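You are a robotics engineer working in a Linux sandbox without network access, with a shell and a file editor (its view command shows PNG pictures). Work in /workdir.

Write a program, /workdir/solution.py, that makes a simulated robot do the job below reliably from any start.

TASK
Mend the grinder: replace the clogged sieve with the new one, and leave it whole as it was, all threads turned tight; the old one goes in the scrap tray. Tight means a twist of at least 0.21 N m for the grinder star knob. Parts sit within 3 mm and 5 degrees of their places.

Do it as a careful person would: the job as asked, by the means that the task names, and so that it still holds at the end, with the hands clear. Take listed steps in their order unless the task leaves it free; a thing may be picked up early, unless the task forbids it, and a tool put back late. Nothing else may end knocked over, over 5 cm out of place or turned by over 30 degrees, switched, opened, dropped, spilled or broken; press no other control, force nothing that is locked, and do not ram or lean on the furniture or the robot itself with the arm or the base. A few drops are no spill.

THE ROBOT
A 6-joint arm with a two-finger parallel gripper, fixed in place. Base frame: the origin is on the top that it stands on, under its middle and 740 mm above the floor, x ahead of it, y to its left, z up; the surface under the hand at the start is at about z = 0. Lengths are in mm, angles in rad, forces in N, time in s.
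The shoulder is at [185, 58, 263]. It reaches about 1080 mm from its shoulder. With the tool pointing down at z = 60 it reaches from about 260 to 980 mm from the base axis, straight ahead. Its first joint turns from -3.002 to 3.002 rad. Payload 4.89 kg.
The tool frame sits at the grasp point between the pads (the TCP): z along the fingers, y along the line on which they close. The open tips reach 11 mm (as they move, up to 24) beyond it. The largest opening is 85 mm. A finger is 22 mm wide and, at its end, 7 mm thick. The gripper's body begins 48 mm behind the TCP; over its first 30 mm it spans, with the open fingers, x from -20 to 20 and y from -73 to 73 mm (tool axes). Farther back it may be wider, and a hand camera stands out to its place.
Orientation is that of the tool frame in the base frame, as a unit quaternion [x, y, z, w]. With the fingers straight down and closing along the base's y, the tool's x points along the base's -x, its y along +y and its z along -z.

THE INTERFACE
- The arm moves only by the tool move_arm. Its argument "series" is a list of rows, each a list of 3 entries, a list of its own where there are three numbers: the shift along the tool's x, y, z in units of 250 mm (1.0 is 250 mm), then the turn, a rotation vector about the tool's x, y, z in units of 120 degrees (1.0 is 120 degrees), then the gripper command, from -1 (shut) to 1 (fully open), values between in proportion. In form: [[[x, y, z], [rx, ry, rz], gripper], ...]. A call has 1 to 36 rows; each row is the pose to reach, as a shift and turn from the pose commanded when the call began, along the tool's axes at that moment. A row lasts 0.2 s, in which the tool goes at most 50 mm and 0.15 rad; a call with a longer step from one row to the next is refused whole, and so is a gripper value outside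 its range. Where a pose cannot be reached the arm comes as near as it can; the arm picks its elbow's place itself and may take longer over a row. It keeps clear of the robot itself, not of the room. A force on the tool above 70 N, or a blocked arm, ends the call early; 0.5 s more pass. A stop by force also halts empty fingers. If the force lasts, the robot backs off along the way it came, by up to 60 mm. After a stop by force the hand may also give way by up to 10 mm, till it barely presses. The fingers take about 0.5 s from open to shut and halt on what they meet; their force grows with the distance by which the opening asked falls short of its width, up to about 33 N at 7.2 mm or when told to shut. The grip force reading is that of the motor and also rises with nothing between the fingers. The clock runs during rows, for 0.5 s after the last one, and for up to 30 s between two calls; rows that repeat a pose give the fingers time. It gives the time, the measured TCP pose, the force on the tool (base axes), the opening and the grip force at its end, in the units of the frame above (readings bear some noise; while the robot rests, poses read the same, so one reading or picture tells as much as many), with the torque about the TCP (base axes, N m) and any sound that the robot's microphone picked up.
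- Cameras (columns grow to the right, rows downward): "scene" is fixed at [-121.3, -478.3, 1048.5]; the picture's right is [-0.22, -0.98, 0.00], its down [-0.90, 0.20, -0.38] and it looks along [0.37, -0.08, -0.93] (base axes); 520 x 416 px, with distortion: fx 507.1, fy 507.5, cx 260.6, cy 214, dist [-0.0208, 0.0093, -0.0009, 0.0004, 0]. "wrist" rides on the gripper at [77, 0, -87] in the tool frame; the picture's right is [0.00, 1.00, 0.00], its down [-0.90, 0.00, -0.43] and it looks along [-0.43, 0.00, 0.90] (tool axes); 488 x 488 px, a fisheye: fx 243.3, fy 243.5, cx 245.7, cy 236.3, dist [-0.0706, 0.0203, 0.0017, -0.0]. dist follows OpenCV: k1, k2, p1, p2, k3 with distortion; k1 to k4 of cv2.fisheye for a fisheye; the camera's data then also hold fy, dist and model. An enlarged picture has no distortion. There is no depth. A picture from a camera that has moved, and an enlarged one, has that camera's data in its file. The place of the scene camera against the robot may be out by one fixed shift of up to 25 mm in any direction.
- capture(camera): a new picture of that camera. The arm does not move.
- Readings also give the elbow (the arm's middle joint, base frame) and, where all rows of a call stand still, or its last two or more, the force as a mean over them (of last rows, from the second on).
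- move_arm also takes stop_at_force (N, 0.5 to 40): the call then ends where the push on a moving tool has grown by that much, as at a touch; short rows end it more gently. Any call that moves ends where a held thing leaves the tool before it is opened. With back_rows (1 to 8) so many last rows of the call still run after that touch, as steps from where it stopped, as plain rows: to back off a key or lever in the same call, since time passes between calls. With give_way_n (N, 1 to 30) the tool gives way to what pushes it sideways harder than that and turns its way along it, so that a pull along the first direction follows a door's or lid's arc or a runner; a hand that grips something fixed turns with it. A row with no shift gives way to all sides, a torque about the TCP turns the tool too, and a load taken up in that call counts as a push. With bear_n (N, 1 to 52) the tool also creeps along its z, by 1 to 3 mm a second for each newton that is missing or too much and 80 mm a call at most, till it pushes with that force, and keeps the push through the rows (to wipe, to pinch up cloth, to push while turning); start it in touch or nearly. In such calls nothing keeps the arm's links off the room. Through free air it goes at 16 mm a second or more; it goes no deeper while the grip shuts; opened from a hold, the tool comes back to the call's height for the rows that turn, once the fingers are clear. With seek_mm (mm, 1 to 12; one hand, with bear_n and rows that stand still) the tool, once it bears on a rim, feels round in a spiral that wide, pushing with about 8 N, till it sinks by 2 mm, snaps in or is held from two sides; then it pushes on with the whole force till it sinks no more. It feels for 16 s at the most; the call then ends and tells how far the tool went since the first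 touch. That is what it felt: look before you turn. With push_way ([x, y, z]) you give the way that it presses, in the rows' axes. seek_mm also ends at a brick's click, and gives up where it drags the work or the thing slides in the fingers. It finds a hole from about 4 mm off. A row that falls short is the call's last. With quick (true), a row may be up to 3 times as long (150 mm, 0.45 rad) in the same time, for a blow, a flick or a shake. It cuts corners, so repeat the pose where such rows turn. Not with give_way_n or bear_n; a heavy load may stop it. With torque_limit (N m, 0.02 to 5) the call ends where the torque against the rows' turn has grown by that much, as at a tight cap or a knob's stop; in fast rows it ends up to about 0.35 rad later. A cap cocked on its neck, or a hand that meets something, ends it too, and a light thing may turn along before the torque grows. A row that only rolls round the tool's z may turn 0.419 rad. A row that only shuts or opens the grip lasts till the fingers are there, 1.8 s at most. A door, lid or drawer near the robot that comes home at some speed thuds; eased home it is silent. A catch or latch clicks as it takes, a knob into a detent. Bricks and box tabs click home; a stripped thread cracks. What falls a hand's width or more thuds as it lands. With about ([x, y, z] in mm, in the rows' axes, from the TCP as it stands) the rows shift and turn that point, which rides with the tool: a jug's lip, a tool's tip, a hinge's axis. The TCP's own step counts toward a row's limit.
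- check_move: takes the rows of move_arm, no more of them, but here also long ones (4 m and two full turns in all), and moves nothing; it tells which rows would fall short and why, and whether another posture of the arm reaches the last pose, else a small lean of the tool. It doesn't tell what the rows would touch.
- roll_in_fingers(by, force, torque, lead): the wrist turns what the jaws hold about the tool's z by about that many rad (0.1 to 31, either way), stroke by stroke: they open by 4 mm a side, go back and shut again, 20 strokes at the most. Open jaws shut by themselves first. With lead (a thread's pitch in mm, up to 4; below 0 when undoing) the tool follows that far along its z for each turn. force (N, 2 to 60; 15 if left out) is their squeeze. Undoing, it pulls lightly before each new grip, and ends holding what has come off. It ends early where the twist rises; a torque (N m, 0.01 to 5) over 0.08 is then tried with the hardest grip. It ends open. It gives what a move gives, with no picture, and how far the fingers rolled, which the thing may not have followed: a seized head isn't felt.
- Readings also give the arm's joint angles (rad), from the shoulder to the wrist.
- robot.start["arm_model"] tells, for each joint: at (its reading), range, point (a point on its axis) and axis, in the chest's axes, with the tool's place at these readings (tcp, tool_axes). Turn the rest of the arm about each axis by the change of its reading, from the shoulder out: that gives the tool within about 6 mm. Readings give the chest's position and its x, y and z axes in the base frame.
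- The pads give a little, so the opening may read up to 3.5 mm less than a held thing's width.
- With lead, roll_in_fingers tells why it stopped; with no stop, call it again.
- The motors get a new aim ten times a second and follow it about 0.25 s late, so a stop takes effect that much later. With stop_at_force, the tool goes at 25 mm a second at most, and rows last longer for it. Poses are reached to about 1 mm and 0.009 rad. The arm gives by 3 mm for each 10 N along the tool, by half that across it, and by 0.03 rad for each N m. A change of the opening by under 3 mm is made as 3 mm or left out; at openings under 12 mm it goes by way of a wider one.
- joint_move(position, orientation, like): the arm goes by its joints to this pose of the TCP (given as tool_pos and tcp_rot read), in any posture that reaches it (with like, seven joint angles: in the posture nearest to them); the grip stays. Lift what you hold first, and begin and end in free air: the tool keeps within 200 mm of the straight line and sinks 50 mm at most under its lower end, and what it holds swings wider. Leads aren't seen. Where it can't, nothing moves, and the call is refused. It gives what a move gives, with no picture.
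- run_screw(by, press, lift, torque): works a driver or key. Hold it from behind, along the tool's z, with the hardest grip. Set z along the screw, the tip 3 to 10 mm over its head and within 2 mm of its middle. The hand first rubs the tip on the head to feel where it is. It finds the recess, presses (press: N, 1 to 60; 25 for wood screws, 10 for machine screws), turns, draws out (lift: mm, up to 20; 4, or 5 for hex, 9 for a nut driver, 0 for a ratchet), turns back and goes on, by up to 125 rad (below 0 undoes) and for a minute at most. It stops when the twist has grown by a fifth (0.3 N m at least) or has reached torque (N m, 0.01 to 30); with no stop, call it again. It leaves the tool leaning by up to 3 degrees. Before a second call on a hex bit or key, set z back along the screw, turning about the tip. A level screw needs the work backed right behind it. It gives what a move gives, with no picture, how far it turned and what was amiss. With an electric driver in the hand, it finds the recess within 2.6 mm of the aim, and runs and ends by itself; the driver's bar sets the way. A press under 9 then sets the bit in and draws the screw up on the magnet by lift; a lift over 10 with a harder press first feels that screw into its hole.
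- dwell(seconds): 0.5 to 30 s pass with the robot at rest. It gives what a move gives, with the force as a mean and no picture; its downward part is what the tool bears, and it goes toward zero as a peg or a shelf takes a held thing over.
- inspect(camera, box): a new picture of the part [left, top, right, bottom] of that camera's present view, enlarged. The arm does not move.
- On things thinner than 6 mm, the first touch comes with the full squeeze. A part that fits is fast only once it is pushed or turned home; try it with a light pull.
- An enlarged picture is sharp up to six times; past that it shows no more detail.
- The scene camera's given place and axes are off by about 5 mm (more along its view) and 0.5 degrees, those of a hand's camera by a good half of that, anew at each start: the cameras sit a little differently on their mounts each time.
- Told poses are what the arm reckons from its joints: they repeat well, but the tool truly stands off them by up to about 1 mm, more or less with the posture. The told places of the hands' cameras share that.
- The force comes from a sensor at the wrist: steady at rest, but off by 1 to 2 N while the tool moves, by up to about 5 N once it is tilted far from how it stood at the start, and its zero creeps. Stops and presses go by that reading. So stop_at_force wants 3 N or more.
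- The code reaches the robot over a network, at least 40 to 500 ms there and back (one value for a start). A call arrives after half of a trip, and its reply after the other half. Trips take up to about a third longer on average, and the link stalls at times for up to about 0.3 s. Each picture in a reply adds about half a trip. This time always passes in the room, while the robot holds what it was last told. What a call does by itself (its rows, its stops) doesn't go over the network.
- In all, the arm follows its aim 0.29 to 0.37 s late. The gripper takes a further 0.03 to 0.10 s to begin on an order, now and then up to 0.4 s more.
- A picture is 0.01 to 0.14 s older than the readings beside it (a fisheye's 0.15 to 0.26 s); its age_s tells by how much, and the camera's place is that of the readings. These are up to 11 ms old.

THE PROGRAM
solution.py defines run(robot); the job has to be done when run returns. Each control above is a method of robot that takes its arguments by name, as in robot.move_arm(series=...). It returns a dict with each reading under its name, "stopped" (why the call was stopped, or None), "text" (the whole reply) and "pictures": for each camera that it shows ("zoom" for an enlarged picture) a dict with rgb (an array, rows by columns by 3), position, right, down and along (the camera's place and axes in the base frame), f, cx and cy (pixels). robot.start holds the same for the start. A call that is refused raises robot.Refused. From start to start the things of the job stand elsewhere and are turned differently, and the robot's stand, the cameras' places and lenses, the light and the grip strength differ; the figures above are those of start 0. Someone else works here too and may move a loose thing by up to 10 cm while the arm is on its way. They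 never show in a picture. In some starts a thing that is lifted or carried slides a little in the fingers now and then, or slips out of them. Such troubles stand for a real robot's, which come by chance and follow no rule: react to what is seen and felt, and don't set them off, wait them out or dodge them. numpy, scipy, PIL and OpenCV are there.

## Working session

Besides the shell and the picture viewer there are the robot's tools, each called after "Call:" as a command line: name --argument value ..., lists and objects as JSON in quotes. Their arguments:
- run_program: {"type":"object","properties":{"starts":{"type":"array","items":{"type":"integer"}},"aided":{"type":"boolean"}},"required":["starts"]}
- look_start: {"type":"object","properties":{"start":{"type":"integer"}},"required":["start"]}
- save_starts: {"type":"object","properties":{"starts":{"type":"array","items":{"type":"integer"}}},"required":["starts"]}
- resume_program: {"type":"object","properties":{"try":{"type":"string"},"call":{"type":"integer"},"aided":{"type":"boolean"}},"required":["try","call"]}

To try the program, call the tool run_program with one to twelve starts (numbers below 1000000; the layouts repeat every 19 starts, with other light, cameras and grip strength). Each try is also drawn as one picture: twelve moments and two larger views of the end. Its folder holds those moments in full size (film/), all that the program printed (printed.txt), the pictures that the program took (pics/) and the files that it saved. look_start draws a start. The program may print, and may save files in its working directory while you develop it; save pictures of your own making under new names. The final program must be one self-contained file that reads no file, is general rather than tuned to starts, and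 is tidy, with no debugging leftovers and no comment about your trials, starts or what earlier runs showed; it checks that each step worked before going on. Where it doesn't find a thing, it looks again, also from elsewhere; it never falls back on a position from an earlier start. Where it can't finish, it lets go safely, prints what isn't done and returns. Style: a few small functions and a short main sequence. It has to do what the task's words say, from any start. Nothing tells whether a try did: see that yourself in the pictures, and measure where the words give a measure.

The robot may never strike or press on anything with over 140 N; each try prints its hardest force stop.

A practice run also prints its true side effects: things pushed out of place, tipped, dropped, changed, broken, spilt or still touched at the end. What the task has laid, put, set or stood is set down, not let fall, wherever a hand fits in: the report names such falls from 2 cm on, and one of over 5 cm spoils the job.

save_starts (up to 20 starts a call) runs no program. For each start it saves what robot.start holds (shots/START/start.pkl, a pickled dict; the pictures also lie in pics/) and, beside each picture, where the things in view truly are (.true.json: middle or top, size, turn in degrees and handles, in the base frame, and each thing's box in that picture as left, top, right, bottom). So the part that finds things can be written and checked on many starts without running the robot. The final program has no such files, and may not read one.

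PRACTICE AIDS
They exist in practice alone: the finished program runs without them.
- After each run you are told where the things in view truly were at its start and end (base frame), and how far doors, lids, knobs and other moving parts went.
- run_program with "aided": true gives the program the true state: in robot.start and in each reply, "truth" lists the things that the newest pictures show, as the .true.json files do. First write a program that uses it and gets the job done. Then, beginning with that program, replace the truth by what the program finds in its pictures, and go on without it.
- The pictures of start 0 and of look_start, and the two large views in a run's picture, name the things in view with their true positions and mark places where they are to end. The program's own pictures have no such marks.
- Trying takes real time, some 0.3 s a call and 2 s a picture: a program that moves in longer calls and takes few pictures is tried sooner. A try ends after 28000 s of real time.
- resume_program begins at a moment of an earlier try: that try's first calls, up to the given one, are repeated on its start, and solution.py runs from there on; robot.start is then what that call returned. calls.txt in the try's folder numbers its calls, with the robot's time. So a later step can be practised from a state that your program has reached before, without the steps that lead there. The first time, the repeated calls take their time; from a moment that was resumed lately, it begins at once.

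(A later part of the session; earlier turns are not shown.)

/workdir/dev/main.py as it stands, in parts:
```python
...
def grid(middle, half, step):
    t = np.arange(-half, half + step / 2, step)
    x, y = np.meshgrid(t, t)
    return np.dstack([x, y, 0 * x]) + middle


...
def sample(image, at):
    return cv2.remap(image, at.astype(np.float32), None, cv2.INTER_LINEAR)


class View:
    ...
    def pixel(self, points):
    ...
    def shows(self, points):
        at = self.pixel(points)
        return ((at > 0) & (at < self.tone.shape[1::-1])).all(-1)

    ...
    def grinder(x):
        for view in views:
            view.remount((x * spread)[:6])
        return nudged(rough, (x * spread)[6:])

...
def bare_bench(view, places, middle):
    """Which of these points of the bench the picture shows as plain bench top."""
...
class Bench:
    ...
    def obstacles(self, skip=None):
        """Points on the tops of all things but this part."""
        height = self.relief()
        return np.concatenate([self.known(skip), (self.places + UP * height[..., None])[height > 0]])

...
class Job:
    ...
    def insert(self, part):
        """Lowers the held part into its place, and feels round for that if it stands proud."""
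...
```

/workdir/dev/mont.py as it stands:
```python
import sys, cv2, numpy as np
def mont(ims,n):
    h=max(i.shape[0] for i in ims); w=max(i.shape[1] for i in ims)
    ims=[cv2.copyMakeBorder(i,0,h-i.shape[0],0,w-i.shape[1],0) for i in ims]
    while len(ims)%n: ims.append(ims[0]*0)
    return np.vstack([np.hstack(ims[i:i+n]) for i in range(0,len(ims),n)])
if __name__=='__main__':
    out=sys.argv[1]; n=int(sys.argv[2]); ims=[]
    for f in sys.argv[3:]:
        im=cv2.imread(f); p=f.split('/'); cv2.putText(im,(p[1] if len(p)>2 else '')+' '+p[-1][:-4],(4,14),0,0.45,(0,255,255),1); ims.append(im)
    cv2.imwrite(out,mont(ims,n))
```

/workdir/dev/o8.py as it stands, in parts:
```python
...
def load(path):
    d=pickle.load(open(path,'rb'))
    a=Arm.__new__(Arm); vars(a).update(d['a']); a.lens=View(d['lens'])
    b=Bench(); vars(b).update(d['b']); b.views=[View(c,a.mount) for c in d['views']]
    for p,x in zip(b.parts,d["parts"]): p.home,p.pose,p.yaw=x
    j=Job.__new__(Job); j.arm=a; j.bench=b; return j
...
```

```bash
cd /workdir/runs/025_start105 && head -40 log.txt | cut -c1-260; head -20 calls.txt | cut -c1-300; echo; cd ../025_start111; grep -n -B22 -A22 "sank and bears" log.txt | cut -c1-240 | head -90
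```

```text
    0.0 > measure  cover@-
    0.0  > sight_grinder 
    0.0   = spot_grinder v2 -> [[0.46 <240.0 -570.0 0.0 y-90.0 l0.0>] [0.34 <442.0 556.0 0.0 y70.0 l0.0>] [0.32 <405.0 576.0 0.0 y-20.0 l0.0>] [0.28 <407.0 -24.0 0.0 y175.0 l0.0>] [0.27 <437.0 -23.0 0.0 y-175.0 l0.0>] [0.26 <396.0 -28.0 0.0 y-90.0 l0.0>]] (2s)
    0.0   = spot_grinder v3 -> [[0.49 <736.0 427.0 0.0 y-135.0 l0.0>] [0.49 <736.0 434.0 0.0 y-135.0 l0.0>] [0.45 <741.0 459.0 0.0 y-175.0 l0.0>] [0.34 <454.0 166.0 0.0 y-65.0 l0.0>] [0.33 <448.0 161.0 0.0 y-65.0 l0.0>] [0.33 <531.0 200.0 0.0 y50.0 l0.0>]] (2s
    0.0   #3 check 25 rows: would fall short: row 2, 3, 4, 5, 6, 7, 8, 9, 10, 11, 12, 13, 14, 15, 16, 17, 18, 19, 20, 21, 22, 23, 24, 25 (row 2: the arm would meet the robot's body; short 
    6.0   #4 move  p[-112.0, -767.8, 330.7] F[-0.1, 0.0, 0.1] T0.00 w85.3  
    9.5   #5 join {'position': [np.float64(736.0), np.float64(427.0), np.float64(400.7)], 'orientation': [np.float64(-0.19620361810302686), np.float64(0.9805631750393657), np.float64(0.0), np.float64(0.0)]} p[564.1, -112.8, 435.2] F[0.4, 1.8, 0.7] T0.14 w85.3 
   12.1   #7 move  p[585.4, -45.4, 422.0] F[1.1, 1.0, 1.6] T0.14 w85.3 stopped in row 4: the arm was blocked; the commanded pose is 
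   12.1  ! sight_grinder Mishap: stopped in row 4: the arm was blocked; the commanded pose is now the measured one
   12.1 ! measure Mishap: stopped in row 4: the arm was blocked; the commanded pose is now the measured one
   12.1 > recover 
   12.1  > let_go 
   15.3  #9 move {'stop_at_force': 20} p[585.4, -45.0, 422.5] F[0.6, -0.1, 0.5] T-0.01 w85.3  
   16.5 > measure  cover@-
   16.5  > sight_grinder 
   16.5   = spot_grinder v4 -> [[0.47 <240.0 -570.0 0.0 y-90.0 l0.0>] [0.37 <179.0 411.0 0.0 y75.0 l0.0>] [0.36 <176.0 410.0 0.0 y70.0 l0.0>] [0.33 <174.0 419.0 0.0 y85.0 l0.0>] [0.32 <175.0 401.0 0.0 y70.0 l0.0>] [0.31 <184.0 406.0 0.0 y75.0 l0.0>]] (2s)
   16.5   = spot_grinder v5 -> [[0.24 <569.0 314.0 0.0 y170.0 l0.0>] [0.23 <488.0 487.0 0.0 y110.0 l0.0>] [0.23 <560.0 238.0 0.0 y90.0 l0.0>] [0.22 <580.0 72.0 0.0 y180.0 l0.0>] [0.21 <444.0 429.0 0.0 y85.0 l0.0>] [0.21 <554.0 72.0 0.0 y180.0 l0.0>]] (2s)
   28.2   = spot_grinder v6 -> [[0.63 <256.0 -562.0 0.0 y-90.0 l0.0>] [0.30 <266.0 -556.0 0.0 y-80.0 l0.0>] [0.28 <254.0 -552.0 0.0 y-90.0 l0.0>] [0.25 <246.0 -562.0 0.0 y-90.0 l0.0>] [0.23 <254.0 -572.0 0.0 y-90.0 l0.0>] [0.21 <270.0 -564.0 0.0 y90.0 l0.0>]] 
   28.2  = sight_grinder  -> <256.0 -562.0 0.0 y-90.0 l0.0>
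   63.9  = calibrate [v7 v8 v9 v10 v11 v12] -> [0.44 <252.6 -559.3 0.0 y-90.2 l0.0> [-3.653, -4.518, 2.249, 0.004, -0.001, -0.001]] (1s)
   63.9 > hunt  new sieve@<252.6 -559.3 82.0 y-90.2 l0.0>
   63.9  > survey 
   83.6  = search [v15 v14 v13] -> [[0.75 <306.6 -418.3 0.0 y-90.2 l0.0>] [0.41 <246.6 -556.3 110.0 y-90.2 l0.0>] [0.36 <264.6 -562.3 93.0 y-90.2 l0.0>]] (1s)
   83.6  > examine  new sieve@<252.6 -559.3 82.0 y-90.2 l0.0> <306.6 -418.3 0.0 y-90.2 l0.0>
   91.4   = search [v16] -> [[0.85 <306.6 -419.9 0.0 y-90.2 l0.0>]] (0s)
   91.4   = refine [v16] -> [0.84 <306.5 -419.5 0.4 y-90.2 l0.0>] (0s)
   91.4  = examine  -> True
   91.4  > examine  new sieve@<306.5 -419.5 0.4 y-90.2 l0.0>
   97.1   = search [v17] -> [[0.83 <306.5 -419.5 0.4 y-90.2 l0.0>]] (0s)
   97.1   = refine [v17] -> [0.80 <306.2 -419.3 0.5 y-90.2 l0.0>] (0s)
   97.1  = examine  -> True
   98.6 #64 dwel {'seconds': 0.5} p[306.6, -419.0, 95.9] F[0.7, 0.6, 1.0] T0.00 w85.3  
   98.6 STATE 64 step 2 take_off star knob 1
   98.6 > take_off  star knob 1@<217.7 -498.6 90.0 y-90.2 l0.0>
   98.6  > locate  star knob 1@<217.7 -498.6 90.0 y-90.2 l0.0>
   98.6   > examine  star knob 1@<217.7 -498.6 90.0 y-90.2 l0.0>
  103.8    = search [v18] -> [[0.85 <217.7 -498.6 90.0 y-72.2 l0.0>]] (0s)
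  103.8    = refine [v18] -> [0.86 <217.6 -498.2 90.9 y-72.1 l0.0>] (0s)
  103.8   = examine  -> True
  103.8  > unscrew  star knob 1@<217.6 -498.2 90.9 y-72.1 l0.0>
1 0.1 s capture
2 2.4 s capture
3 4.8 s check_move
4 6.0 s move_arm
5 9.5 s joint_move
6 10.7 s move_arm
7 12.1 s move_arm
8 13.3 s move_arm
9 15.3 s move_arm
10 16.5 s move_arm
11 16.6 s capture
12 19.1 s capture
13 21.4 s check_move
14 22.6 s move_arm
15 26.5 s move_arm
16 28.2 s move_arm
17 28.3 s capture
18 31.1 s move_arm
19 35.9 s move_arm
20 37.1 s move_arm

402- 1219.5   > locate  star knob 1@<153.9 -418.4 0.3 y-132.5 l0.0>
403- 1219.5    > examine  star knob 1@<153.9 -418.4 0.3 y-132.5 l0.0>
404- 1227.4     = search [v82] -> [[0.85 <153.9 -418.4 0.3 y-132.5 l0.0>]] (0s)
405- 1227.4     = refine [v82] -> [0.87 <154.0 -418.5 0.7 y-132.4 l0.0>] (0s)
406- 1227.4    = examine  -> True
407- 1227.4   > stand_up  star knob 1@<154.0 -418.5 0.7 y-132.4 l0.0>
408- 1227.4   > pick  star knob 1@<154.0 -418.5 0.7 y-132.4 l0.0>
409- 1227.4    > grasp  star knob 1@<154.0 -418.5 0.7 y-132.4 l0.0> 30.16
410- 1229.2     #564 move  p[154.7, -420.8, 88.6] F[0.5, 0.9, 0.2] T0.00 w47.6  
411- 1230.8     #565 move {'stop_at_force': 8} p[154.6, -421.1, 74.1] F[0.2, 0.6, 0.5] T0.01 w47.6  
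412- 1233.2     settle 2 miss [-0.1, -0.1, 0.3]
413- 1236.0     #568 move {'stop_at_force': 6} p[154.3, -418.6, 30.4] F[-0.1, -0.3, 0.1] T0.00 w47.6  
414- 1236.0     settle 0 miss [-0.3, 0.1, -0.2]
415- 1236.0    > grip  star knob 1@<154.0 -418.5 0.7 y-132.4 l0.0>
416- 1238.1     #569 move  p[154.3, -418.6, 30.2] F[-0.2, -0.2, 0.2] T0.01 w29.6  
417- 1239.4    #570 move {'stop_at_force': 20} p[153.9, -418.4, 37.9] F[0.2, 0.4, -0.8] T-0.02 w29.6  
418- 1239.4   > insert  star knob 1@<154.0 -418.5 0.7 y-132.4 l0.0>
419- 1239.4    > carry  star knob 1@<154.0 -418.5 0.7 y-132.4 l0.0> <169.4 -498.6 125.5 y119.9 l0.7>
420- 1243.7    > measure_hold  star knob 1@<154.0 -418.5 0.7 y-132.4 l0.0>
421- 1243.7     = search [v83] -> [[0.79 <170.1 -499.5 141.4 y-112.3 l0.7>]] (0s)
422- 1243.7     = refine [v83] -> [0.87 <171.1 -500.9 139.6 y-113.8 l1.4>] (0s)
423- 1247.2    #574 move {'stop_at_force': 6} p[168.6, -501.1, 146.5] F[-0.5, 0.6, 0.4] T0.00 w29.6 stopped in row 1: the force on the tool changed by as much a 
424: 1251.6    #575 move {'bear_n': 8, 'seek_mm': 4} p[168.5, -499.6, 132.1] F[-0.2, 1.2, 0.0] T-0.02 w29.6 stopped in row 2: it sank and bears again, or is held from t 
425: 1251.6   ! insert Mishap: stopped in row 2: it sank and bears again, or is held from two sides; the commanded pose is now the measured one
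426: 1251.6  ! fit Mishap: stopped in row 2: it sank and bears again, or is held from two sides; the commanded pose is now the measured one
427: 1251.6 ! fasten Mishap: stopped in row 2: it sank and bears again, or is held from two sides; the commanded pose is now the measured one
428- 1251.6 > recover 
429- 1252.8  #576 move {'stop_at_force': 20} p[168.8, -499.7, 138.7] F[0.3, 0.4, -0.3] T0.00 w29.6  
430- 1252.8  > free_place  star knob 1@<154.0 -418.5 0.7 y-132.4 l0.0>
431- 1252.8  = free_place  -> <153.8 -419.4 0.0 y-132.4 l0.0>
432- 1252.8  > set_down  star knob 1@<154.0 -418.5 0.7 y-132.4 l0.0> <153.8 -419.4 0.0 y-132.4 l0.0> 1.74
433- 1252.8   > carry  star knob 1@<154.0 -418.5 0.7 y-132.4 l0.0> <152.7 -419.5 28.9 y99.9 l0.8>
434- 1260.2   #579 move {'stop_at_force': 4} p[153.1, -420.3, 29.6] F[-0.2, -0.5, 1.2] T0.02 w29.6 stopped in row 3: the force on the tool changed by as much a 
435- 1260.2   > release  star knob 1@<153.8 -419.4 0.0 y-133.8 l0.0>
436- 1261.6    #580 move  p[153.1, -420.2, 29.5] F[-0.4, -0.2, 0.4] T0.02 w42.4  
437- 1263.8    #581 move {'stop_at_force': 10} p[153.3, -420.4, 59.3] F[0.0, 0.4, 0.3] T-0.02 w42.4  
438- 1263.8 > fasten  star knob 1@<153.8 -419.4 0.0 y-133.8 l0.0>
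439- 1263.8  > fit  star knob 1@<153.8 -419.4 0.0 y-133.8 l0.0>
440- 1263.8   > survey 
441- 1284.3   > locate  star knob 1@<153.8 -419.4 0.0 y-133.8 l0.0>
442- 1284.3    > examine  star knob 1@<153.8 -419.4 0.0 y-133.8 l0.0>
443- 1292.2     = search [v87] -> [[0.80 <154.6 -420.2 0.0 y-133.8 l0.0>]] (0s)
444- 1292.2     = refine [v87] -> [0.86 <154.1 -420.1 0.3 y-133.2 l0.0>] (0s)
445- 1292.2    = examine  -> True
446- 1292.2   > stand_up  star knob 1@<154.1 -420.1 0.3 y-133.2 l0.0>
447- 1292.2   > pick  star knob 1@<154.1 -420.1 0.3 y-133.2 l0.0>
448- 1292.2    > grasp  star knob 1@<154.1 -420.1 0.3 y-133.2 l0.0> 29.82
449- 1294.0     #599 move  p[153.6, -418.3, 90.1] F[0.5, -0.4, -0.4] T0.00 w47.6  
```

View /workdir/runs/025_start100/film.png

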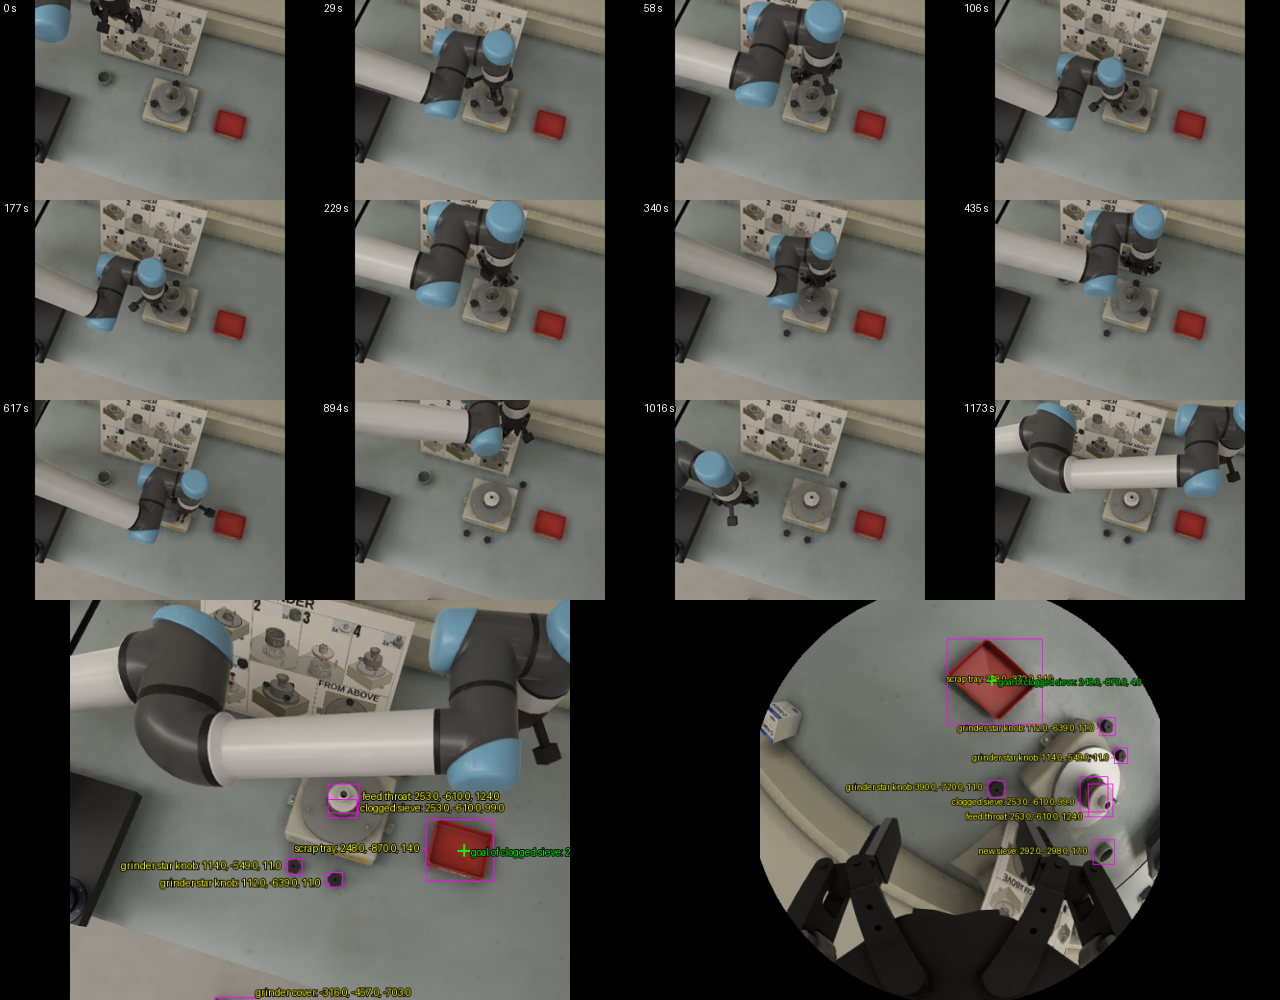

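```bash
cd /workdir/dev && cat o8.py; cat o9.py; cat ed.py; cat vm.py
```

```text
import sys,pickle; sys.path.insert(0,'.')
from main import *
def load(path):
    d=pickle.load(open(path,'rb'))
    a=Arm.__new__(Arm); vars(a).update(d['a']); a.lens=View(d['lens'])
    b=Bench(); vars(b).update(d['b']); b.views=[View(c,a.mount) for c in d['views']]
    for p,x in zip(b.parts,d["parts"]): p.home,p.pose,p.yaw=x
    j=Job.__new__(Job); j.arm=a; j.bench=b; return j
if __name__=='__main__':
  ims=[]
  for path in sys.argv[1:]:
    j=load(path); a,b=j.arm,j.bench; part=b.cover
    goal=downward(part.pose[:3,3]+UP*(part.shape.grip+60), j.grip_yaw(part,part.pose))
    ob=b.obstacles(); way=a.line(a.aim,goal,10)
    print(path,[int(headroom(ob,p,a.opening)+15) for p in way]); print(a.wrist(a.aim[:3,3],heading(a.aim)),a.wrist(goal[:3,3],heading(goal)))
    im=np.zeros((501,501,3),np.uint8); 
    im[:]=cv2.resize(np.uint8(b.bare)*90,(501,501),interpolation=cv2.INTER_NEAREST)[...,None]
    for p in ob:
        q=((p-b.axis)[:2]/2+250).astype(int); z=min(255,max(0,int(p[2]*0.7))); cv2.circle(im,(int(q[0]),int(q[1])),1,(255-z,60,z),-1)
    q=((a.aim[:3,3]-b.axis)[:2]/2+250).astype(int); cv2.circle(im,(int(q[0]),int(q[1])),4,(0,255,0),-1)
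    ims.append(im[::-1])
  cv2.imwrite('a.png',np.hstack(ims))
import sys,pickle,time; sys.path.insert(0,'.')
from main import *
def V(run,n):
    d=pickle.load(open(f'/workdir/runs/{run}/v{n:03d}.pkl','rb')); v=View(d['pictures']['p'],d['mount']); v.truth=d['truth']; return v
def show(views,edges,pose,out='a.png',more=()):
    ims=[]
    for v in views:
        im=v.camera['rgb'][...,::-1].copy()
        for P,c in ((pose,(0,0,255)),*[(m,(0,255,0)) for m in more]):
            w=placed(edges,P); w=w[v.facing(w,w[:,0])]
            for q in v.pixel(w[:,0]): cv2.circle(im,(int(q[0]),int(q[1])),1,c,-1)
        ims.append(cv2.resize(im,(480,480)))
    cv2.imwrite(out,np.hstack(ims))
if __name__=='__main__':
    vs=[V('021_start2',n) for n in (47,48,49)]
    home=upright([609.45,153.4,82],0); E=np.concatenate([COVER.edges,COVER.under])
    print([agreement(v,placed(E,home)) for v in vs],[agreement(v,placed(COVER.edges,home)) for v in vs])
    print(refine(vs,E,home,np.array([3,3,3,.15,.15,.15])))
    s,p=spot_lying(vs,COVER,np.array([609.45,153.4,128.5]),70+46.5+np.array([-1,50]),0); print(s,p)
    show(vs,E,p,more=[home])
class Ed:
    def __init__(s,f='/workdir/dev/main.py'): s.f=f; s.t=open(f).read()
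    def __call__(s,a,b,n=1):
        assert s.t.count(a)==n,(s.t.count(a),a)
        s.t=s.t.replace(a,b)
    def block(s,a,z,b):
        assert s.t.count(a)==1,(s.t.count(a),a)
        i=s.t.index(a); j=s.t.index(z,i+len(a)); s.t=s.t[:i]+b+s.t[j:]
    def save(s): open(s.f,'w').write(s.t)
import sys,pickle,cv2,numpy as np
sys.path.insert(0,'/workdir/dev')
from mont import mont
out=sys.argv[1]; n=int(sys.argv[2]); ims=[]
for f in sys.argv[3:]:
    r=pickle.load(open(f,'rb')); c=list(r['pictures'].values())[0] if 'pictures' in r else r
    im=np.ascontiguousarray(c['rgb'][...,::-1]); p=f.split('/'); cv2.putText(im,p[-2]+' '+p[-1][:-4],(4,14),0,0.45,(0,255,255),1); ims.append(im)
cv2.imwrite(out,mont(ims,n))
```

```bash
cd /workdir/runs && for d in 025_start*; do echo $d; grep -A14 "> free_place  cover" $d/log.txt | grep -c "check"; grep "= free_place\|= calibrate" $d/log.txt | cut -c1-120; done
```

```text
025_start100
10
   41.2  = calibrate [v5 v6 v7 v8 v9 v10] -> [0.43 <252.6 -610.1 0.0 y-89.9 l0.0> [1.019, 0.861, 2.813, 0.006, -0.005, 0
  228.4  = free_place  -> <112.6 -550.1 0.0 y-89.9 l0.0>
  427.2  = free_place  -> <392.6 -720.1 0.0 y-89.9 l0.0>
  637.0  = free_place  -> <112.6 -640.1 0.0 y-89.9 l0.0>
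  700.3  = free_place  -> <-177.4 -770.1 0.0 y-94.2 l0.0>
025_start101
0
   48.6  = calibrate [v5 v6 v7 v8 v9 v10] -> [0.45 <540.3 -323.3 0.0 y-45.2 l0.0> [-0.953, -3.002, -2.45, 0.001, 0.005, 
  247.4  = free_place  -> <400.3 -263.3 0.0 y-45.2 l0.0>
  450.5  = free_place  -> <680.3 -273.3 0.0 y-45.2 l0.0>
  681.9  = free_place  -> <600.3 -463.3 0.0 y-45.2 l0.0>
  762.5  = free_place  -> <400.3 -473.3 0.0 y-45.0 l0.0>
  834.6  = free_place  -> <470.3 -173.3 0.0 y-45.2 l0.0>
025_start102
4
   53.3  = calibrate [v5 v6 v7 v8 v9 v10] -> [0.46 <203.5 -560.1 0.0 y-90.2 l0.0> [1.721, -0.602, 3.092, -0.004, -0.002,
  266.3  = free_place  -> <153.5 -420.1 0.0 y-90.2 l0.0>
  539.7  = free_place  -> <333.5 -680.1 0.0 y-90.2 l0.0>
  780.4  = free_place  -> <153.5 -700.1 0.0 y-90.2 l0.0>
  855.1  = free_place  -> <-6.5 -620.1 0.0 y-90.0 l0.0>
  933.0  = free_place  -> <53.5 -520.1 0.0 y-90.2 l0.0>
025_start103
0
   46.1  = calibrate [v5 v6 v7 v8 v9 v10] -> [0.45 <253.4 -609.2 0.0 y-90.2 l0.0> [1.089, -2.283, -7.401, 0.001, 0.001, 
  242.8  = free_place  -> <203.4 -469.2 0.0 y-90.2 l0.0>
  455.8  = free_place  -> <393.4 -669.2 0.0 y-90.2 l0.0>
  668.1  = free_place  -> <203.4 -749.2 0.0 y-90.2 l0.0>
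  735.8  = free_place  -> <53.4 -609.2 0.0 y-90.3 l0.0>
  796.6  = free_place  -> <103.4 -709.2 0.0 y-90.2 l0.0>
025_start104
0
   48.4  = calibrate [v5 v6 v7 v8 v9 v10] -> [0.45 <609.9 -252.8 0.0 y-45.2 l0.0> [1.352, 0.188, -1.782, 0.002, 0.005, 0
  251.9  = free_place  -> <469.9 -302.8 0.0 y-45.2 l0.0>
  458.0  = free_place  -> <709.9 -162.8 0.0 y-45.2 l0.0>
  678.5  = free_place  -> <669.9 -392.8 0.0 y-45.2 l0.0>
  754.8  = free_place  -> <499.9 -432.8 0.0 y-44.6 l0.0>
  823.6  = free_place  -> <769.9 -202.8 0.0 y-45.2 l0.0>
025_start105
14
   63.9  = calibrate [v7 v8 v9 v10 v11 v12] -> [0.44 <252.6 -559.3 0.0 y-90.2 l0.0> [-3.653, -4.518, 2.249, 0.004, -0.00
  274.4  = free_place  -> <202.6 -419.3 0.0 y-90.2 l0.0>
  483.5  = free_place  -> <392.6 -609.3 0.0 y-90.2 l0.0>
  694.6  = free_place  -> <112.6 -619.3 0.0 y-90.2 l0.0>
  760.5  = free_place  -> <492.6 -689.3 0.0 y-90.0 l0.0>
  833.1  = free_place  -> <102.6 -539.3 0.0 y-90.2 l0.0>
025_start106
2
   54.2  = calibrate [v5 v6 v7 v8 v9 v10] -> [0.45 <202.3 -560.7 0.0 y-89.9 l0.0> [1.279, -1.265, 4.556, 0.003, -0.002, 
  286.0  = free_place  -> <152.3 -420.7 0.0 y-89.9 l0.0>
  500.4  = free_place  -> <372.3 -560.7 0.0 y-89.9 l0.0>
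  735.4  = free_place  -> <152.3 -700.7 0.0 y-89.9 l0.0>
  817.1  = free_place  -> <2.3 -620.7 0.0 y-90.0 l0.0>
  896.0  = free_place  -> <52.3 -520.7 0.0 y-89.9 l0.0>
025_start107
0
   50.8  = calibrate [v5 v6 v7 v8 v9 v10] -> [0.45 <539.1 -252.9 0.0 y-45.3 l0.0> [-3.228, -1.617, -2.424, 0.006, 0.005,
  266.4  = free_place  -> <399.1 -192.9 0.0 y-45.3 l0.0>
  489.1  = free_place  -> <659.1 -182.9 0.0 y-45.3 l0.0>
  723.0  = free_place  -> <599.1 -392.9 0.0 y-45.3 l0.0>
  797.4  = free_place  -> <489.1 -482.9 0.0 y-45.3 l0.0>
  868.5  = free_place  -> <609.1 -112.9 0.0 y-45.3 l0.0>
025_start108
2
   44.9  = calibrate [v5 v6 v7 v8 v9 v10] -> [0.46 <201.9 -559.8 0.0 y-89.9 l0.0> [0.064, 0.938, 2.947, 0.004, -0.001, 0
  238.2  = free_place  -> <121.9 -419.8 0.0 y-89.9 l0.0>
  439.3  = free_place  -> <371.9 -549.8 0.0 y-89.9 l0.0>
  655.6  = free_place  -> <151.9 -699.8 0.0 y-89.9 l0.0>
  718.9  = free_place  -> <1.9 -619.8 0.0 y-89.9 l0.0>
  779.7  = free_place  -> <51.9 -519.8 0.0 y-89.9 l0.0>
025_start109
0
   42.1  = calibrate [v5 v6 v7 v8 v9 v10] -> [0.46 <540.0 -251.9 0.0 y-45.0 l0.0> [-0.038, 2.996, -3.551, 0.003, 0.003, 
  230.5  = free_place  -> <400.0 -191.9 0.0 y-45.0 l0.0>
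  432.6  = free_place  -> <650.0 -171.9 0.0 y-45.0 l0.0>
  663.6  = free_place  -> <600.0 -391.9 0.0 y-45.0 l0.0>
  725.8  = free_place  -> <400.0 -401.9 0.0 y-44.8 l0.0>
  782.2  = free_place  -> <470.0 -101.9 0.0 y-45.0 l0.0>
025_start110
0
   53.1  = calibrate [v5 v6 v7 v8 v9 v10] -> [0.47 <591.1 -252.8 0.0 y-180.0 l0.0> [0.357, -1.761, 2.417, -0.001, 0.0, 0
  266.0  = free_place  -> <731.1 -172.8 0.0 y-180.0 l0.0>
  487.8  = free_place  -> <591.1 -422.8 0.0 y-180.0 l0.0>
  726.4  = free_place  -> <451.1 -202.8 0.0 y-180.0 l0.0>
  796.9  = free_place  -> <591.1 -52.8 0.0 y179.9 l0.0>
  876.4  = free_place  -> <491.1 -102.8 0.0 y-180.0 l0.0>
025_start111
4
   45.6  = calibrate [v5 v6 v7 v8 v9 v10] -> [0.45 <203.8 -559.4 0.0 y-90.1 l0.0> [-3.647, -4.698, -3.03, 0.007, -0.002,
  241.2  = free_place  -> <153.8 -419.4 0.0 y-90.1 l0.0>
  436.9  = free_place  -> <343.8 -659.4 0.0 y-90.1 l0.0>
  663.7  = free_place  -> <153.8 -699.4 0.0 y-90.1 l0.0>
  740.5  = free_place  -> <-6.2 -619.4 0.0 y-89.4 l0.0>
  801.8  = free_place  -> <53.8 -519.4 0.0 y-90.1 l0.0>
 1252.8  = free_place  -> <153.8 -419.4 0.0 y-132.4 l0.0>
```

```bash
cd /workdir/dev && cat > o13.py <<'E'
import sys,glob,pickle; sys.path.insert(0,'.')
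from o8 import *
def plot(j,marks=()):
    b=j.bench; G=b.grinder
    P=grid(0,500,2)[::-1]@G[:3,:3].T+b.axis
    im=np.zeros((501,501,3),np.float32); n=np.zeros((501,501,1))+1e-9
    for v in b.views:
        s=v.shows(P)&(np.linalg.norm(v.pixel(P)-[245,236],axis=2)<270)
        s&=~(v.pixel(P)[...,1]>340)
        im+=sample(v.camera['rgb'].astype(np.float32),v.pixel(P))*s[...,None]; n+=s[...,None]
    im=np.ascontiguousarray(np.uint8(np.clip(im/n*1.2,0,255))[...,::-1])
    loc=lambda p:(((p-b.axis)@G[:3,:3])[:2]*[.5,-.5]+250).astype(int)
    for p in b.obstacles():
        q=loc(p); z=min(255,max(0,int(p[2]*0.7))); im[np.clip(q[1],0,500),np.clip(q[0],0,500)]=(255-z,60,z)
    q=loc(np.zeros(3)); cv2.circle(im,(int(q[0]),int(q[1])),150,(0,255,0),1)
    for m in marks:
        q=loc(m); cv2.circle(im,(int(q[0]),int(q[1])),41,(0,255,255),1)
    return im
if __name__=='__main__':
    ims=[]
    for r in sys.argv[2:]:
        fs=sorted(glob.glob(f'/workdir/runs/{r}/state*.pkl'),key=lambda f:int(f.split('state')[-1][:-4]))
        j=load(fs[min(int(sys.argv[1]),len(fs)-1)]); im=plot(j); cv2.putText(im,r,(4,14),0,0.5,(0,255,255),1); ims.append(im)
    from mont import mont
    cv2.imwrite('a.png',mont(ims,3))
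E
python3 o13.py 4 025_start100 025_start102 025_start105 025_start101 025_start110 025_start108; python3 -c "
import cv2; print(cv2.imread('/workdir/dev/a.png').shape)"
```

```text
(1002, 1503, 3)
```

View /workdir/dev/a.png

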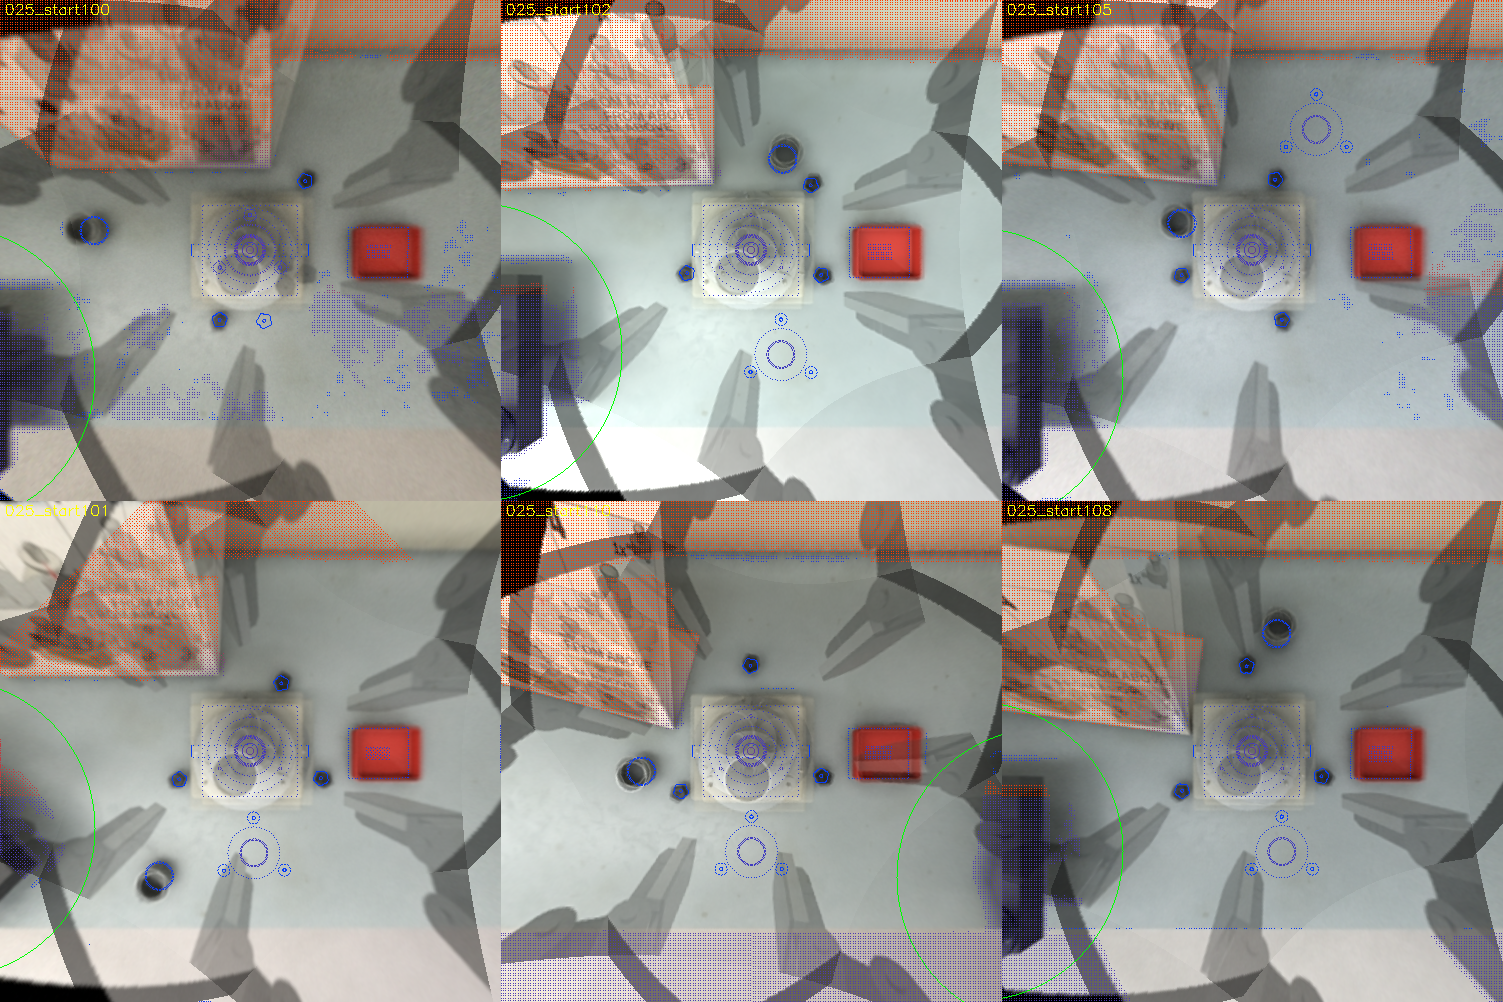

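```bash
cd /workdir/dev && cat > o14.py <<'E'
import sys,glob,pickle; sys.path.insert(0,'.')
from o8 import *
from mont import mont
def states(r): return sorted(glob.glob(f'/workdir/runs/{r}/state*.pkl'),key=lambda f:int(f.split('state')[-1][:-4]))
if __name__=='__main__':
  ims=[]
  for r in sys.argv[2:]:
    j=load(states(r)[int(sys.argv[1])]); b=j.bench
    for v in b.views:
        im=np.ascontiguousarray(v.camera['rgb'][...,::-1]); bare=bare_bench(v,b.places,b.axis)
        for q in v.pixel(b.places[::2,::2][bare[::2,::2]]): cv2.circle(im,(int(q[0]),int(q[1])),0,(0,255,0),-1)
        ims.append(im)
  cv2.imwrite('a.png',mont(ims,3))
E
python3 o14.py 3 025_start100 025_start105 025_start102; ls /workdir/runs | sed 's/_start.*//' | sort | uniq -c | tail -12; du -sh /workdir/runs; df -h /workdir | tail -1
```

```text
      2 014
      2 015
     12 016
      1 017
      1 018
      1 019
      6 020
     10 021
      1 022
     12 023
     12 024
     12 025
8.3G	/workdir/runs
/dev/vda        252G  9.7G   72G  12% /
```

View /workdir/dev/a.png

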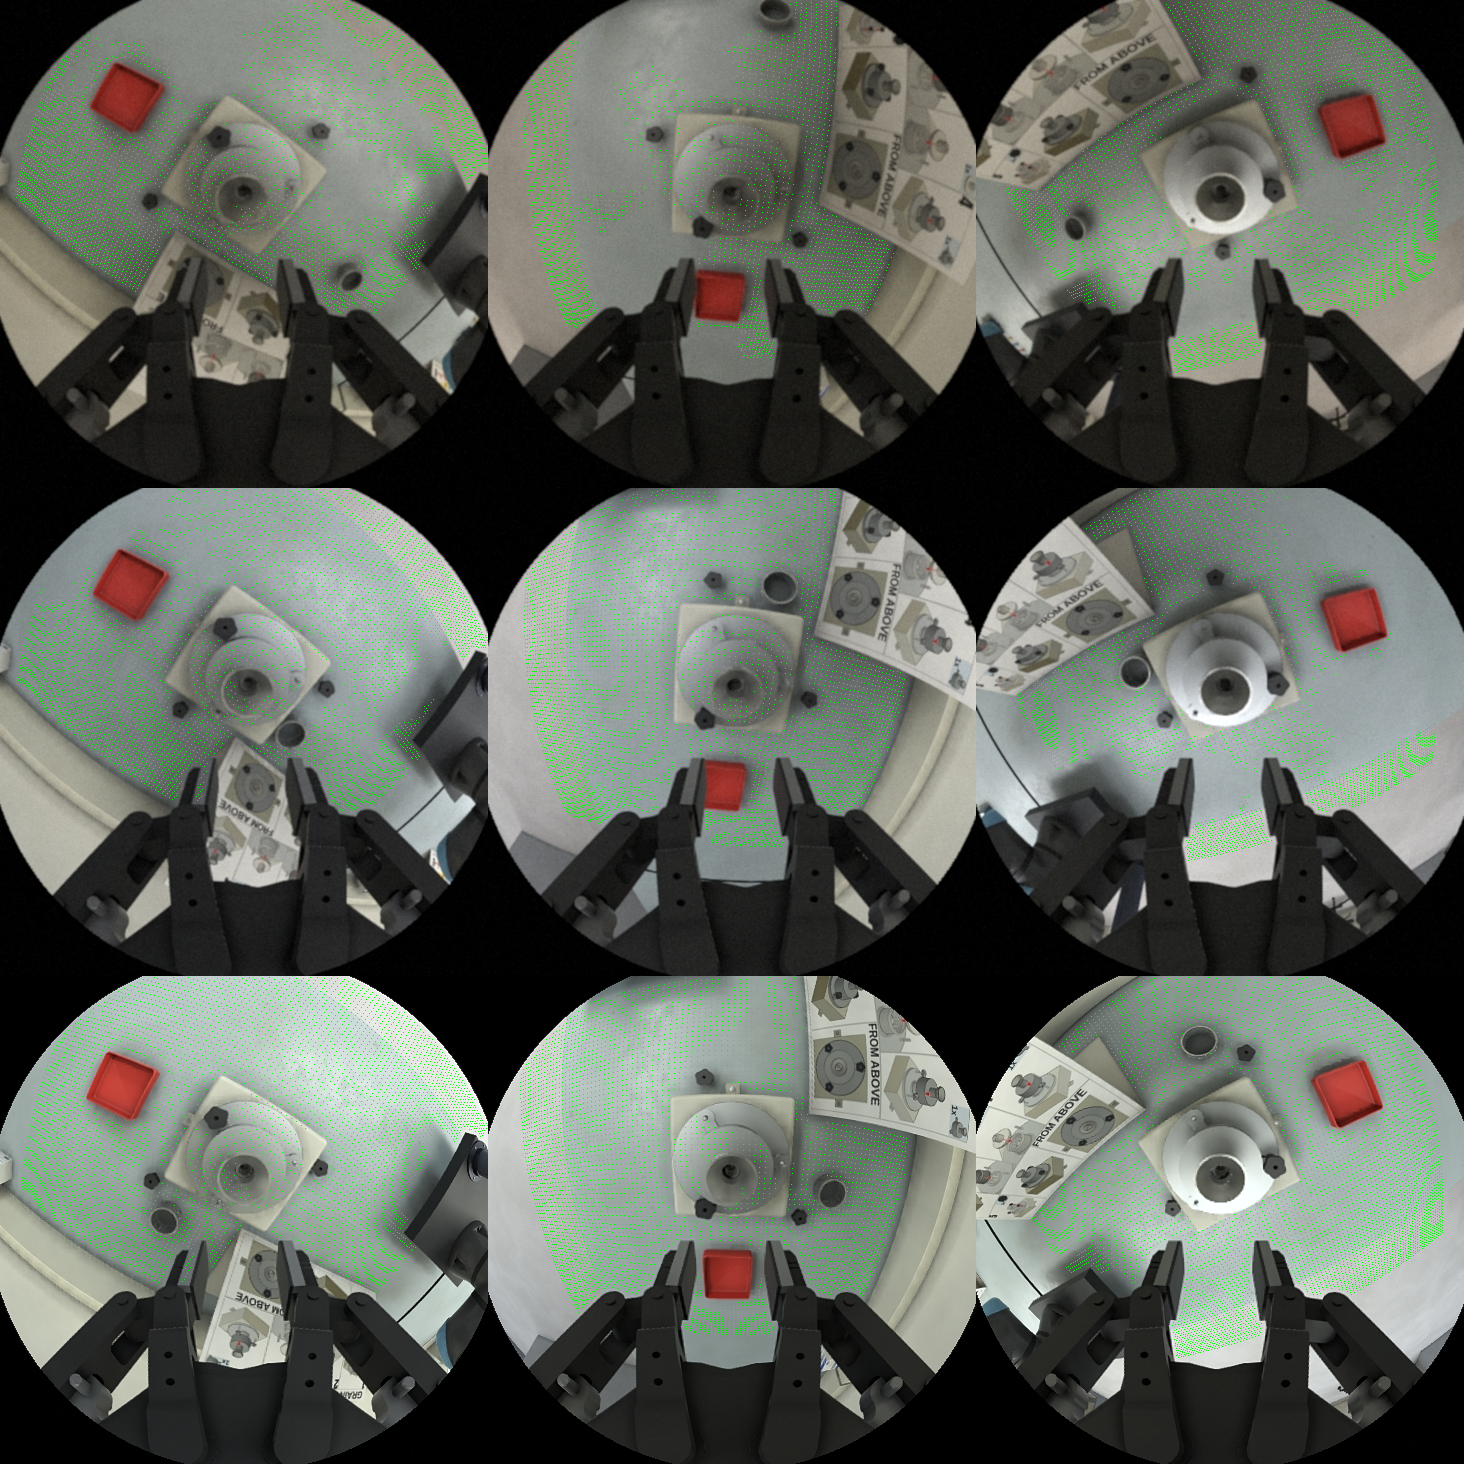

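```bash
cd /workdir/dev && cat > o15.py <<'E'
from o14 import *
for r in ['025_start100','025_start105','025_start102']:
    j=load(states(r)[3]); b=j.bench
    L=(b.places-b.axis)@b.grinder[:3,:3]
    for v in b.views:
        at=v.pixel(b.places); tone=cv2.blur(sample(v.tone,at),(3,3)); st=sample(v.steepness,at)
        around=(np.abs(np.linalg.norm(b.places-b.axis,axis=2)-200)<50)&v.shows(b.places)
        h=lambda t:np.round([t.mean(),t[0]-t[1],t[2]-t[1]],3).tolist()
        out=[h(np.median(tone[around],0))]
        for x,y in ((0,-200),(0,-320),(0,-400),(250,-200),(250,250),(-200,-100)):
            m=(np.hypot(L[...,0]-x,L[...,1]-y)<15); out.append(h(np.median(tone[m],0))+[round(float(np.median(st[m])),3)])
        print(r[-3:],*out)
E
python3 o15.py
```

```text
100 [4.909999847412109, 0.00800000037997961, -0.06599999964237213] [5.197999954223633, -0.014000000432133675, -0.041999999433755875, 0.005] [5.105999946594238, -0.02800000086426735, -0.04100000113248825, 0.004] [5.083000183105469, 0.0430000014603138, -0.06800000369548798, 0.004] [5.03000020980835, -0.028999999165534973, -0.03500000014901161, 0.004] [4.855000019073486, -0.027000000700354576, -0.05999999865889549, 0.005] [5.072999954223633, -0.026000000536441803, -0.03700000047683716, 0.005]
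100 [4.818999767303467, 0.010999999940395355, -0.0689999982714653] [5.004000186920166, -0.023000000044703484, -0.041999999433755875, 0.004] [5.0229997634887695, -0.029999999329447746, -0.03999999910593033, 0.003] [5.025000095367432, 0.041999999433755875, -0.07199999690055847, 0.004] [4.947999954223633, -0.03200000151991844, -0.04500000178813934, 0.003] [4.760000228881836, -0.024000000208616257, -0.061000000685453415, 0.006] [5.074999809265137, -0.019999999552965164, -0.035999998450279236, 0.005]
100 [4.872000217437744, 0.010999999940395355, -0.05900000035762787] [4.584000110626221, 0.0020000000949949026, -0.06800000369548798, 0.102] [3.8380000591278076, 0.017000000923871994, -0.08100000023841858, 0.091] [3.621000051498413, 0.03500000014901161, -0.0989999994635582, 0.015] [5.007999897003174, -0.027000000700354576, -0.03999999910593033, 0.004] [4.796999931335449, -0.02199999988079071, -0.05999999865889549, 0.004] [5.190000057220459, -0.01600000075995922, -0.03700000047683716, 0.004]
105 [5.031000137329102, -0.014999999664723873, -0.003000000026077032] [5.328999996185303, -0.04100000113248825, 0.009999999776482582, 0.005] [5.267000198364258, -0.05299999937415123, 0.014000000432133675, 0.002] [5.324999809265137, 0.013000000268220901, -0.0020000000949949026, 0.004] [5.1570000648498535, -0.05700000002980232, 0.009999999776482582, 0.003] [4.999000072479248, -0.0560000017285347, 0.003000000026077032, 0.004] [5.198999881744385, -0.050999999046325684, 0.01600000075995922, 0.005]
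105 [5.0269999504089355, -0.023000000044703484, -0.00800000037997961] [5.179999828338623, -0.05400000140070915, 0.009999999776482582, 0.003] [5.218999862670898, -0.0560000017285347, 0.014999999664723873, 0.003] [5.271999835968018, 0.008999999612569809, -0.00800000037997961, 0.003] [5.135000228881836, -0.05700000002980232, 0.017000000923871994, 0.003] [4.99399995803833, -0.057999998331069946, 0.0010000000474974513, 0.003] [5.22599983215332, -0.04600000008940697, 0.014999999664723873, 0.005]
105 [5.0289998054504395, -0.008999999612569809, -0.0020000000949949026] [5.205999851226807, -0.04899999871850014, 0.00800000037997961, 0.004] [4.392000198364258, 0.003000000026077032, -0.03099999949336052, 0.041] [3.7950000762939453, -0.012000000104308128, -0.052000001072883606, 0.029] [5.181000232696533, -0.054999999701976776, 0.013000000268220901, 0.003] [5.001999855041504, -0.057999998331069946, 0.003000000026077032, 0.003] [5.309999942779541, -0.03999999910593033, 0.01600000075995922, 0.004]
102 [5.195000171661377, -0.04100000113248825, -0.03200000151991844] [5.4710001945495605, -0.0560000017285347, -0.02500000037252903, 0.004] [5.427000045776367, -0.07000000029802322, -0.01600000075995922, 0.001] [5.486000061035156, -0.00800000037997961, -0.017999999225139618, 0.002] [5.3470001220703125, -0.0729999989271164, -0.010999999940395355, 0.002] [5.142000198364258, -0.07199999690055847, -0.02199999988079071, 0.003] [5.309999942779541, -0.0689999982714653, -0.01899999938905239, 0.004]
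102 [5.099999904632568, -0.050999999046325684, -0.02800000086426735] [5.2220001220703125, -0.06800000369548798, -0.01899999938905239, 0.002] [5.26800012588501, -0.0729999989271164, -0.012000000104308128, 0.002] [5.329999923706055, -0.012000000104308128, -0.017999999225139618, 0.002] [5.146999835968018, -0.07500000298023224, -0.010999999940395355, 0.002] [4.998000144958496, -0.07100000232458115, -0.02199999988079071, 0.002] [5.315999984741211, -0.061000000685453415, -0.019999999552965164, 0.003]
102 [5.164999961853027, -0.05400000140070915, -0.02800000086426735] [5.2820000648498535, -0.06599999964237213, -0.019999999552965164, 0.003] [4.515999794006348, -0.061000000685453415, -0.029999999329447746, 0.109] [3.931999921798706, -0.012000000104308128, -0.04500000178813934, 0.067] [5.269999980926514, -0.07100000232458115, -0.008999999612569809, 0.001] [5.164999961853027, -0.07199999690055847, -0.02199999988079071, 0.002] [5.370999813079834, -0.05700000002980232, -0.02199999988079071, 0.004]
```

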